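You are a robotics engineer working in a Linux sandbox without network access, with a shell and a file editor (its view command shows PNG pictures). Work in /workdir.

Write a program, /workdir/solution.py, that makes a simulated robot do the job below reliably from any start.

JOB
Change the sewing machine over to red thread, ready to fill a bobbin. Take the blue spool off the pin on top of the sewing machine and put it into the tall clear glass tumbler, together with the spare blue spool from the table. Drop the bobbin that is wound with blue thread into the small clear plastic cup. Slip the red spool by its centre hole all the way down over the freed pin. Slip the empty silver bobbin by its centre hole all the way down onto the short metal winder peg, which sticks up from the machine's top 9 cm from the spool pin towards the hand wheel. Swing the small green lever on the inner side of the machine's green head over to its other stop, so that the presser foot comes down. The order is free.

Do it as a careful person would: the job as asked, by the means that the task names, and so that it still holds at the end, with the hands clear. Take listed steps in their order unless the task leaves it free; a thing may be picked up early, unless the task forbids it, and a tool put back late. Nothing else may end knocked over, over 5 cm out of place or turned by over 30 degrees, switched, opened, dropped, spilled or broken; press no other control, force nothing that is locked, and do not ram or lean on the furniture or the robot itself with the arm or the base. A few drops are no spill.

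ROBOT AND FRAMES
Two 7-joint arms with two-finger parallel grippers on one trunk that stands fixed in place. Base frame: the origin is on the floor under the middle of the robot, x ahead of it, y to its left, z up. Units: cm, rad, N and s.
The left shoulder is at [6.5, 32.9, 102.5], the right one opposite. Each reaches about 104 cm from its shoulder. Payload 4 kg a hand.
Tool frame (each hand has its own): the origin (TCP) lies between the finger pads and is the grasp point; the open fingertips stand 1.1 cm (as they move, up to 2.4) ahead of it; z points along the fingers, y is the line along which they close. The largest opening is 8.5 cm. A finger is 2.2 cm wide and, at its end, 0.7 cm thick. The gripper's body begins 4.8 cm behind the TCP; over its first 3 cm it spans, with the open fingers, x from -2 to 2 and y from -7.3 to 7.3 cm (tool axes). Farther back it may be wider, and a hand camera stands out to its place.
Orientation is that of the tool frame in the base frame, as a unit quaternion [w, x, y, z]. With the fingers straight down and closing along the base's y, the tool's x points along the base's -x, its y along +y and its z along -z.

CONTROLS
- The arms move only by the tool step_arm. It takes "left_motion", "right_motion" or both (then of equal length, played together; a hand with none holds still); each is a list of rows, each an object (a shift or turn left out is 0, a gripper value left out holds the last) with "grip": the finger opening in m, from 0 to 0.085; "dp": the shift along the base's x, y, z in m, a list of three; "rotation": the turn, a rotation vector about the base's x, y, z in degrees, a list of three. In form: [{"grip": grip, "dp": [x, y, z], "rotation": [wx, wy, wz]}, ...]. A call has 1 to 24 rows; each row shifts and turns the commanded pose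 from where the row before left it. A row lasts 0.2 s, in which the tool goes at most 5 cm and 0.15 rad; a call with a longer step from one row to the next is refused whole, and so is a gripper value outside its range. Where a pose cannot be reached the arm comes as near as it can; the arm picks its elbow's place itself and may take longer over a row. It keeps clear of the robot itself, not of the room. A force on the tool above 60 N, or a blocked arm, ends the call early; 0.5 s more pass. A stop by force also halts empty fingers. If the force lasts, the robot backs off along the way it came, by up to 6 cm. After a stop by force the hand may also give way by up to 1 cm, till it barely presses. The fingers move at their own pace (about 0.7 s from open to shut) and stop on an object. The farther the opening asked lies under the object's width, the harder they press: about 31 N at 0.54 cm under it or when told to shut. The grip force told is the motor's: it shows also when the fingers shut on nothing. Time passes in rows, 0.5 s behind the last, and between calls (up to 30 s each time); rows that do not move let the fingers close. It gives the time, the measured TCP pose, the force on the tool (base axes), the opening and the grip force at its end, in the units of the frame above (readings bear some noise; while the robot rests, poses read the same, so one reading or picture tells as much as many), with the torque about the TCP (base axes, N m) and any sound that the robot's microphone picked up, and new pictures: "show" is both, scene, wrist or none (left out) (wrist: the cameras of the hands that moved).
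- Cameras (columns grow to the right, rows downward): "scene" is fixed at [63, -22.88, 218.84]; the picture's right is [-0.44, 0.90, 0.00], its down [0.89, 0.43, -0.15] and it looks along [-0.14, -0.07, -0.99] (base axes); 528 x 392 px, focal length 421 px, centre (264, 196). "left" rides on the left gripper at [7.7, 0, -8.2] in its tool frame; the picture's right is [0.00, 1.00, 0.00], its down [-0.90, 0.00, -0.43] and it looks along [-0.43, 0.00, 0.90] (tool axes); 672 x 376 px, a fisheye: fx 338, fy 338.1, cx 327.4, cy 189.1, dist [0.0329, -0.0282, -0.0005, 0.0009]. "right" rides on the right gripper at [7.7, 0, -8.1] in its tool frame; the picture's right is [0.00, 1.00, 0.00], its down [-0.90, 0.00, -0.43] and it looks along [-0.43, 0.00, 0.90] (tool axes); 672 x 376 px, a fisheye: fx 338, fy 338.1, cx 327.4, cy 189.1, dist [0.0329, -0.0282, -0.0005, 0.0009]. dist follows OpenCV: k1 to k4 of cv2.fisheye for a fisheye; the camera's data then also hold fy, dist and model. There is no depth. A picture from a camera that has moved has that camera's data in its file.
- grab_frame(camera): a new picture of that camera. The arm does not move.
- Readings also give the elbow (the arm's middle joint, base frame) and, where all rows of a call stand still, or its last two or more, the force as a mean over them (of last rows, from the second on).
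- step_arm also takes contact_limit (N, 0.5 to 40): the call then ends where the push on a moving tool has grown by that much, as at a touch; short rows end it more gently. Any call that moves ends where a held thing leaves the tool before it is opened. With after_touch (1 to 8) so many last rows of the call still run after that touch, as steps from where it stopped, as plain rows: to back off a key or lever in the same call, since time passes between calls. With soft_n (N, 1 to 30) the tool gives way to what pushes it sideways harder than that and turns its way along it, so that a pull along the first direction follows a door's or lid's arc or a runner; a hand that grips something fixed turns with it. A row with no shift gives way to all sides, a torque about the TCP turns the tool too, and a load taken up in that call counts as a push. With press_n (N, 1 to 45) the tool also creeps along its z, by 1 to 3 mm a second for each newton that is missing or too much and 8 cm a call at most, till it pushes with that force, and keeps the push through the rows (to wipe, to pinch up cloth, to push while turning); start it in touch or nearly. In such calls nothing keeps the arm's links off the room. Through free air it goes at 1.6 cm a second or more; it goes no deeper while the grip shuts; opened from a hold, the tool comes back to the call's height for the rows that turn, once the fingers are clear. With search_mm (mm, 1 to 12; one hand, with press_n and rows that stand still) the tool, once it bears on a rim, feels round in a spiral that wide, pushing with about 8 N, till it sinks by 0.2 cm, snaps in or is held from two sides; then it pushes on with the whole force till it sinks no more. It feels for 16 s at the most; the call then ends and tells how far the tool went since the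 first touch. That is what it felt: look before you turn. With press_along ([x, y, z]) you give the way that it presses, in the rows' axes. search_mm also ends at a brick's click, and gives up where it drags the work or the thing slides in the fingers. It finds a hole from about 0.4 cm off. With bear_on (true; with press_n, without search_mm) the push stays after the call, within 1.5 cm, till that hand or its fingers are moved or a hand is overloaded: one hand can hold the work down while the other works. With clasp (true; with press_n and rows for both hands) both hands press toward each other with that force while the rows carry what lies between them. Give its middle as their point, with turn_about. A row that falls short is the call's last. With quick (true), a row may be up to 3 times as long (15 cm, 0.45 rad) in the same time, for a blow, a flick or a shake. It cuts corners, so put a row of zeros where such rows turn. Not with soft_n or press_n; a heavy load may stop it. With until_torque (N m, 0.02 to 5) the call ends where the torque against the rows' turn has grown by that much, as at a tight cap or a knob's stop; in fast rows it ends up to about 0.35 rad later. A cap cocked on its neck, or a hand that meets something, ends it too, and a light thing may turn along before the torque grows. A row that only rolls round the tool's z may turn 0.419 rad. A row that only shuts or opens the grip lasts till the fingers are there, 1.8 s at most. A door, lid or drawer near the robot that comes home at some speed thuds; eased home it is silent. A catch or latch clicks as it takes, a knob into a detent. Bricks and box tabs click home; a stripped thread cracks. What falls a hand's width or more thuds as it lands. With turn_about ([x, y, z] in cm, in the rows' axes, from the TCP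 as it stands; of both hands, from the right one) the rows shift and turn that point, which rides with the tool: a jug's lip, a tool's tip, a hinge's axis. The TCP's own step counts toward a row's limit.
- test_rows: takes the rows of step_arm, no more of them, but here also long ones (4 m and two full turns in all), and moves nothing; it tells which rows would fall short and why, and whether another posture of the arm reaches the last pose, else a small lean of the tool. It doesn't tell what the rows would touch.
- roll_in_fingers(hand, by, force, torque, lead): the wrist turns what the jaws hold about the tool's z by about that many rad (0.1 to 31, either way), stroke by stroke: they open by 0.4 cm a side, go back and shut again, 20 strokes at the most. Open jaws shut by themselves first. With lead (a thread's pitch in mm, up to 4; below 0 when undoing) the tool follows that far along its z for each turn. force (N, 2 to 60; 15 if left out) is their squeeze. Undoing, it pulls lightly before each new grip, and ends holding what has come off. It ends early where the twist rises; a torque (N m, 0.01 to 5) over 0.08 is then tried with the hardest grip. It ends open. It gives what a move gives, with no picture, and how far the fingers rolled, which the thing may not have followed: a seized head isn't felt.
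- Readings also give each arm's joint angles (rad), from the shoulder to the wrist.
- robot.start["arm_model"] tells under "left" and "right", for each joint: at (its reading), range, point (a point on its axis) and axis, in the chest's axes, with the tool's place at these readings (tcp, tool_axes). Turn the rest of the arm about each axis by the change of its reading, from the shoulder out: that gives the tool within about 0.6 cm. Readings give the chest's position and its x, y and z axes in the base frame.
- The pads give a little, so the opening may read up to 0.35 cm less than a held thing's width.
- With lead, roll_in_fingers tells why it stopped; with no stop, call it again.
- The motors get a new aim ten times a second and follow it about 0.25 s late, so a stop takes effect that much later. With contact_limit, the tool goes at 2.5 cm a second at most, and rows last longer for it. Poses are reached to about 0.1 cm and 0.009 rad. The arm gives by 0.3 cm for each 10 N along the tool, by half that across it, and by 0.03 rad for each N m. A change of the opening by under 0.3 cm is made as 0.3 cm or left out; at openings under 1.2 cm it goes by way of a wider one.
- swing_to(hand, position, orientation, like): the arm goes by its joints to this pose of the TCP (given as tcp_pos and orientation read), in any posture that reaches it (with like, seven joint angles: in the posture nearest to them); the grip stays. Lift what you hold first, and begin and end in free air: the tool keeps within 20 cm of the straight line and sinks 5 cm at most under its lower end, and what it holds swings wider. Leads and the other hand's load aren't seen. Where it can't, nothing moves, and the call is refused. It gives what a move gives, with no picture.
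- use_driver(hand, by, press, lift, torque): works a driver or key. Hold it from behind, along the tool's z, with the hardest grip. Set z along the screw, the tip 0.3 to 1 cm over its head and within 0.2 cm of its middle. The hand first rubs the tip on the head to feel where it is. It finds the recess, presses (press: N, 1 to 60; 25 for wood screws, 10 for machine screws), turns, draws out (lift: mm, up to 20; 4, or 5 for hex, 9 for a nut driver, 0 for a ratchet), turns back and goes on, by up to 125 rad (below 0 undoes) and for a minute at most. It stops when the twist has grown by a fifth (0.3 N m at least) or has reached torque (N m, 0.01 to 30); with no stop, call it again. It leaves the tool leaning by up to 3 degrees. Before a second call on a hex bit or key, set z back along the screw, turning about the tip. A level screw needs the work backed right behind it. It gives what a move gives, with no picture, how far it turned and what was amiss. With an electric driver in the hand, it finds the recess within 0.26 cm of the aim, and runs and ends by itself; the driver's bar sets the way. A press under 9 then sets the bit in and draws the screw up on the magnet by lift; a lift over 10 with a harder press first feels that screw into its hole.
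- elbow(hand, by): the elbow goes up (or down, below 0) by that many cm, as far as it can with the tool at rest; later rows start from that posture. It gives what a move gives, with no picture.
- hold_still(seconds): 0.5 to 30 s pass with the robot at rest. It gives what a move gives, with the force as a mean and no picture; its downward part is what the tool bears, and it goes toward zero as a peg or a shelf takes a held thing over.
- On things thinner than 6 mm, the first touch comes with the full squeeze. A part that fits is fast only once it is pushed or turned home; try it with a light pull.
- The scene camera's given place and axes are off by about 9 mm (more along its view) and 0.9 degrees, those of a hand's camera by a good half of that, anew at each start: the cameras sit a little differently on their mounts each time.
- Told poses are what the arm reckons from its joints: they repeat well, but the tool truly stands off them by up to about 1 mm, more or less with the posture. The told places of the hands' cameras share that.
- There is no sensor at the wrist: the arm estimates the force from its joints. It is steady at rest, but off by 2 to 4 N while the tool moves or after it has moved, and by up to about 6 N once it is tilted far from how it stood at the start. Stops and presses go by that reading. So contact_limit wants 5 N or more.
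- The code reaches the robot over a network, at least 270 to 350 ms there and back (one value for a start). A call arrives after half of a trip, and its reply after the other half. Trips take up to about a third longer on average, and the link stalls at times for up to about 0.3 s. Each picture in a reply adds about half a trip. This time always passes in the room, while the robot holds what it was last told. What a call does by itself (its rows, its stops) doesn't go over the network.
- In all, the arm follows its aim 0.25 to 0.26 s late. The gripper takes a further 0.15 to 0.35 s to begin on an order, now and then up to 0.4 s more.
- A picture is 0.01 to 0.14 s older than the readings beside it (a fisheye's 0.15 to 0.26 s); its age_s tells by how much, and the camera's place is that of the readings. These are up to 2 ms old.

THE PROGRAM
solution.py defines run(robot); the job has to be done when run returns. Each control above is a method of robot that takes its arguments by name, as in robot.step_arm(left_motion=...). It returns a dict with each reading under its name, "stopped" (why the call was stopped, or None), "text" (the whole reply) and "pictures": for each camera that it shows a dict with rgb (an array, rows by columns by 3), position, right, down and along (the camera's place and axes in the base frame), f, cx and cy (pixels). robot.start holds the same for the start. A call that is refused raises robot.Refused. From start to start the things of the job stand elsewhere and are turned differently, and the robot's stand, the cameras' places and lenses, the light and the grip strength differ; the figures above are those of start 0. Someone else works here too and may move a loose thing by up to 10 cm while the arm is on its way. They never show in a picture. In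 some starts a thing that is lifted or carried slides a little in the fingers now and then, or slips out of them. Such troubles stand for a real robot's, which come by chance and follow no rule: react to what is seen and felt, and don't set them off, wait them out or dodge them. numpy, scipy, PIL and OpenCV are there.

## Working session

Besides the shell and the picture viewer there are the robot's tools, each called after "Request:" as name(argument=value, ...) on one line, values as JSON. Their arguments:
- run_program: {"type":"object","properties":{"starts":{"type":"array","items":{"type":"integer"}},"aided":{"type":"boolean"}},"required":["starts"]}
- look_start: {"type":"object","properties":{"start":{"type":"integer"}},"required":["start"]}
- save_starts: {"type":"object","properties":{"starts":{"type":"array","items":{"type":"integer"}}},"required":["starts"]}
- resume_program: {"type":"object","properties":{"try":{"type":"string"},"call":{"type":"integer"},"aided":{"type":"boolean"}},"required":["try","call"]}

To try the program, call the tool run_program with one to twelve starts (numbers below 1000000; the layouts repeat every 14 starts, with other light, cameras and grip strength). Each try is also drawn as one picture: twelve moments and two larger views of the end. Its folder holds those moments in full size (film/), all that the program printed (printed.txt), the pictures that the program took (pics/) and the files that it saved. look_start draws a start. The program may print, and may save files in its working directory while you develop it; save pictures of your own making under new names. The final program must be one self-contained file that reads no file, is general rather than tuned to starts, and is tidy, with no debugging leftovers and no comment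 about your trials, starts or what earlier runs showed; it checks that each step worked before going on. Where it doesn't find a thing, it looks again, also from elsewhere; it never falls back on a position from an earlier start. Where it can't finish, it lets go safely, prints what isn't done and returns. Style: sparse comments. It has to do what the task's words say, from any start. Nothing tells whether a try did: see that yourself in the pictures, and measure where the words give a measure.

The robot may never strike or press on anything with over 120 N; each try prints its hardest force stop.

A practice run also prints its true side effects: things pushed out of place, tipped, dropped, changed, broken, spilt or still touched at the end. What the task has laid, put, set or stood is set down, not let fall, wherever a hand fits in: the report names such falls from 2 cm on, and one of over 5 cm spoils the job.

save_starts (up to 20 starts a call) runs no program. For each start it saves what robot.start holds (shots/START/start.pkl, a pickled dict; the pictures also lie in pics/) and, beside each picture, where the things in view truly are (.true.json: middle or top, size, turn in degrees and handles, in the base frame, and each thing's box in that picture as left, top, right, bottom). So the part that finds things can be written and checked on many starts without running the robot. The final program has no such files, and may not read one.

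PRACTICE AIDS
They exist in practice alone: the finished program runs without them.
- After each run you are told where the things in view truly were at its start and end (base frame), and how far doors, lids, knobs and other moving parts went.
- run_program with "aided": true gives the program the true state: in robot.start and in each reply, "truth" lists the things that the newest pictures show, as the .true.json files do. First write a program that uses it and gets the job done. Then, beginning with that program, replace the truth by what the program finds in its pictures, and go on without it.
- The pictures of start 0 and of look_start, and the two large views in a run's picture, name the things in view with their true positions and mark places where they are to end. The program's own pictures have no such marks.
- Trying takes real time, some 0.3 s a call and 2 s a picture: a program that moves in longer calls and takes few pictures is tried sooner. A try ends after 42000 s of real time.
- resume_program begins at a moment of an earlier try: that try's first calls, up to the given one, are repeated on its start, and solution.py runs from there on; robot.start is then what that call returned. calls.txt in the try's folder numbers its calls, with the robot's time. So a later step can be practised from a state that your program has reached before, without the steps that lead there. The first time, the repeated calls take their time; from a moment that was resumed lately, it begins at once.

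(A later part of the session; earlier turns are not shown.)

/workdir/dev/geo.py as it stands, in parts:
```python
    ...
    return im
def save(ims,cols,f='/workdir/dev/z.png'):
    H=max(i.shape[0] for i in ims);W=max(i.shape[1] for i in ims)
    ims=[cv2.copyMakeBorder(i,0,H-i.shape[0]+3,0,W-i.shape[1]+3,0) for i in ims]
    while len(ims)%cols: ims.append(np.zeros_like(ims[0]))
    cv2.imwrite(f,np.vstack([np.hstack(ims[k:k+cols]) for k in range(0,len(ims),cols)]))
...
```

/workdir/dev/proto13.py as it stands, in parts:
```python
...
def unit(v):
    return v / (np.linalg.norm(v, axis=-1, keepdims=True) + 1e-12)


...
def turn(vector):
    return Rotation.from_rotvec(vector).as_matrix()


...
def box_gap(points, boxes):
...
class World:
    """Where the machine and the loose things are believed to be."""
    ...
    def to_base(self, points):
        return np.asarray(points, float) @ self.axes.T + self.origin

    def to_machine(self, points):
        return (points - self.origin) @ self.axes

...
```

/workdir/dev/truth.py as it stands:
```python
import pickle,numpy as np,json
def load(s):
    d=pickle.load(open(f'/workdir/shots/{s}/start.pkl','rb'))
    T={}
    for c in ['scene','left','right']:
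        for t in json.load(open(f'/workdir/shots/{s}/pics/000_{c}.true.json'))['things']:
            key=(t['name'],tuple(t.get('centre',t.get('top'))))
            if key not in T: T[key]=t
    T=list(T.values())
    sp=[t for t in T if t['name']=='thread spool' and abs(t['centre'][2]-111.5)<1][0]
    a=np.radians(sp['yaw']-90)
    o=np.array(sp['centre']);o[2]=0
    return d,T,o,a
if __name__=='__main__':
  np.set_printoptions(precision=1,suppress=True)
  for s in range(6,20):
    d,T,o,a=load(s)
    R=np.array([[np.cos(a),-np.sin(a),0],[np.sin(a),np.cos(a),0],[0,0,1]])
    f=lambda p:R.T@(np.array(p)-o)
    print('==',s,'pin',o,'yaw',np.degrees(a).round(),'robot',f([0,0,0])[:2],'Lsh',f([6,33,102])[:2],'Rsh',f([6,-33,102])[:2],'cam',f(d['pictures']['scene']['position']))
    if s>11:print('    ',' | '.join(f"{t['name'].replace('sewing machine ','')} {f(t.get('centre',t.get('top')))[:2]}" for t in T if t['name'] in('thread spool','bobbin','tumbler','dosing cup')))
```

```bash
cd /workdir/dev; cat > parts/10_pic.py <<'E'


# ---------------------------------------------------------------- pictures

class Picture:
    """A camera's picture; mount is the shift and turn by which its told pose is off."""

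    def __init__(self, data, mount=np.zeros(6)):
        self.data, self.rgb = data, data['rgb'].astype(np.float32) + 6
        self.told = Rotation.from_matrix(np.column_stack([data[k] for k in ('right', 'down', 'along')])).as_matrix()
        self.focal = np.array([data['f'], data.get('fy', data['f'])])
        self.middle = np.array([data['cx'], data['cy']])
        self.angles = np.linspace(0, 1.4, 1401)
        self.spread = np.tan(self.angles)
        if data.get('model') == 'fisheye':
            self.spread = self.angles * np.polyval([*data['dist'][::-1], 1], self.angles ** 2)
        self.correct(mount)

    def correct(self, mount):
        self.position, self.axes = self.data['position'] + self.told @ mount[:3], self.told @ turn(mount[3:])

    def project(self, points):
        local = (points - self.position) @ self.axes
        off = np.hypot(local[..., :1], local[..., 1:2]) + 1e-9
        spread = np.interp(np.arctan2(off, local[..., 2:]), self.angles, self.spread)
        return self.middle + self.focal * local[..., :2] * spread / off

    def hit(self, pixel, z):
        """Where the pixel's ray meets a level."""
        flat = (pixel - self.middle) / self.focal
        angle = np.interp(np.linalg.norm(flat), self.spread, self.angles)
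        ray = self.axes @ np.r_[np.sin(angle) * unit(flat), np.cos(angle)]
        return self.position + ray * (z - self.position[2]) / ray[2]

    def frames(self, points):
        pixels = self.project(points)
        return np.all((pixels > 2) & (pixels < np.array(self.rgb.shape[1::-1]) - 3), -1)

    def colours(self, points):
        """The logarithms of red, green and blue at the points."""
        pixels = self.project(points).astype(np.float32)
        flat = pixels.reshape(-1, pixels.shape[-2], 2)
        found = cv2.remap(self.rgb, flat, None, cv2.INTER_LINEAR, borderMode=cv2.BORDER_REPLICATE)
        return np.log(found).reshape(*pixels.shape[:-1], 3)

    def pixel_size(self, point):
        return np.linalg.norm(point - self.position) / self.focal[0]
E
cat > lib.py <<'E'
import numpy as np, pickle, glob, sys, cv2, time
np.set_printoptions(precision=2, suppress=True, linewidth=170)
def build(*names):
    import types
    m=types.ModuleType('sol'); sys.modules['sol']=m
    exec(compile(''.join(open(f'/workdir/dev/parts/{n}.py').read() for n in names),'sol','exec'),m.__dict__); return m
def sheet(ims,cols,f='/workdir/dev/z.png'):
    H=max(i.shape[0] for i in ims);W=max(i.shape[1] for i in ims)
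    ims=[cv2.copyMakeBorder(np.ascontiguousarray(i),0,H-i.shape[0]+2,0,W-i.shape[1]+2,0) for i in ims]
    while len(ims)%cols: ims.append(np.zeros_like(ims[0]))
    cv2.imwrite(f,np.vstack([np.hstack(ims[k:k+cols]) for k in range(0,len(ims),cols)]))
def bgr(logs,gain=1): return np.ascontiguousarray(np.clip((np.exp(logs)-6)*gain,0,255).astype(np.uint8)[...,::-1])
def text(im,s,y=14): cv2.putText(im,s,(3,y),0,0.42,(0,255,255),1); return im
E
cat > a4.py <<'E'
from lib import *
from truth import load
S=build('00_head','10_pic','20_kin')
for s in range(40):
    d,T,o,a=load(s); W=S.World(o,a); p=S.Picture(d['pictures']['scene'])
    def c(x0,x1,y0,y1,z):
        g=np.stack(np.meshgrid(np.linspace(x0,x1,8),np.linspace(y0,y1,8),[z]),-1).reshape(-1,3)
        v=np.median(p.colours(W.to_base(g)),0); return np.array([v[1],v[0]-v[1],v[2]-v[1]])
    print(s,d['pictures']['scene'].get('model'),round(d['pictures']['scene']['f']),p.rgb.shape[:2],d['pictures']['right']['f'],'top',c(4,14,0,5,109),'tray',c(12,32,13,17,87),'wood',c(-20,5,22,38,80),'wall',c(-5,30,-28,-28,95))
E
sleep 5; ls ../shots | wc -l
```

```text
40
```

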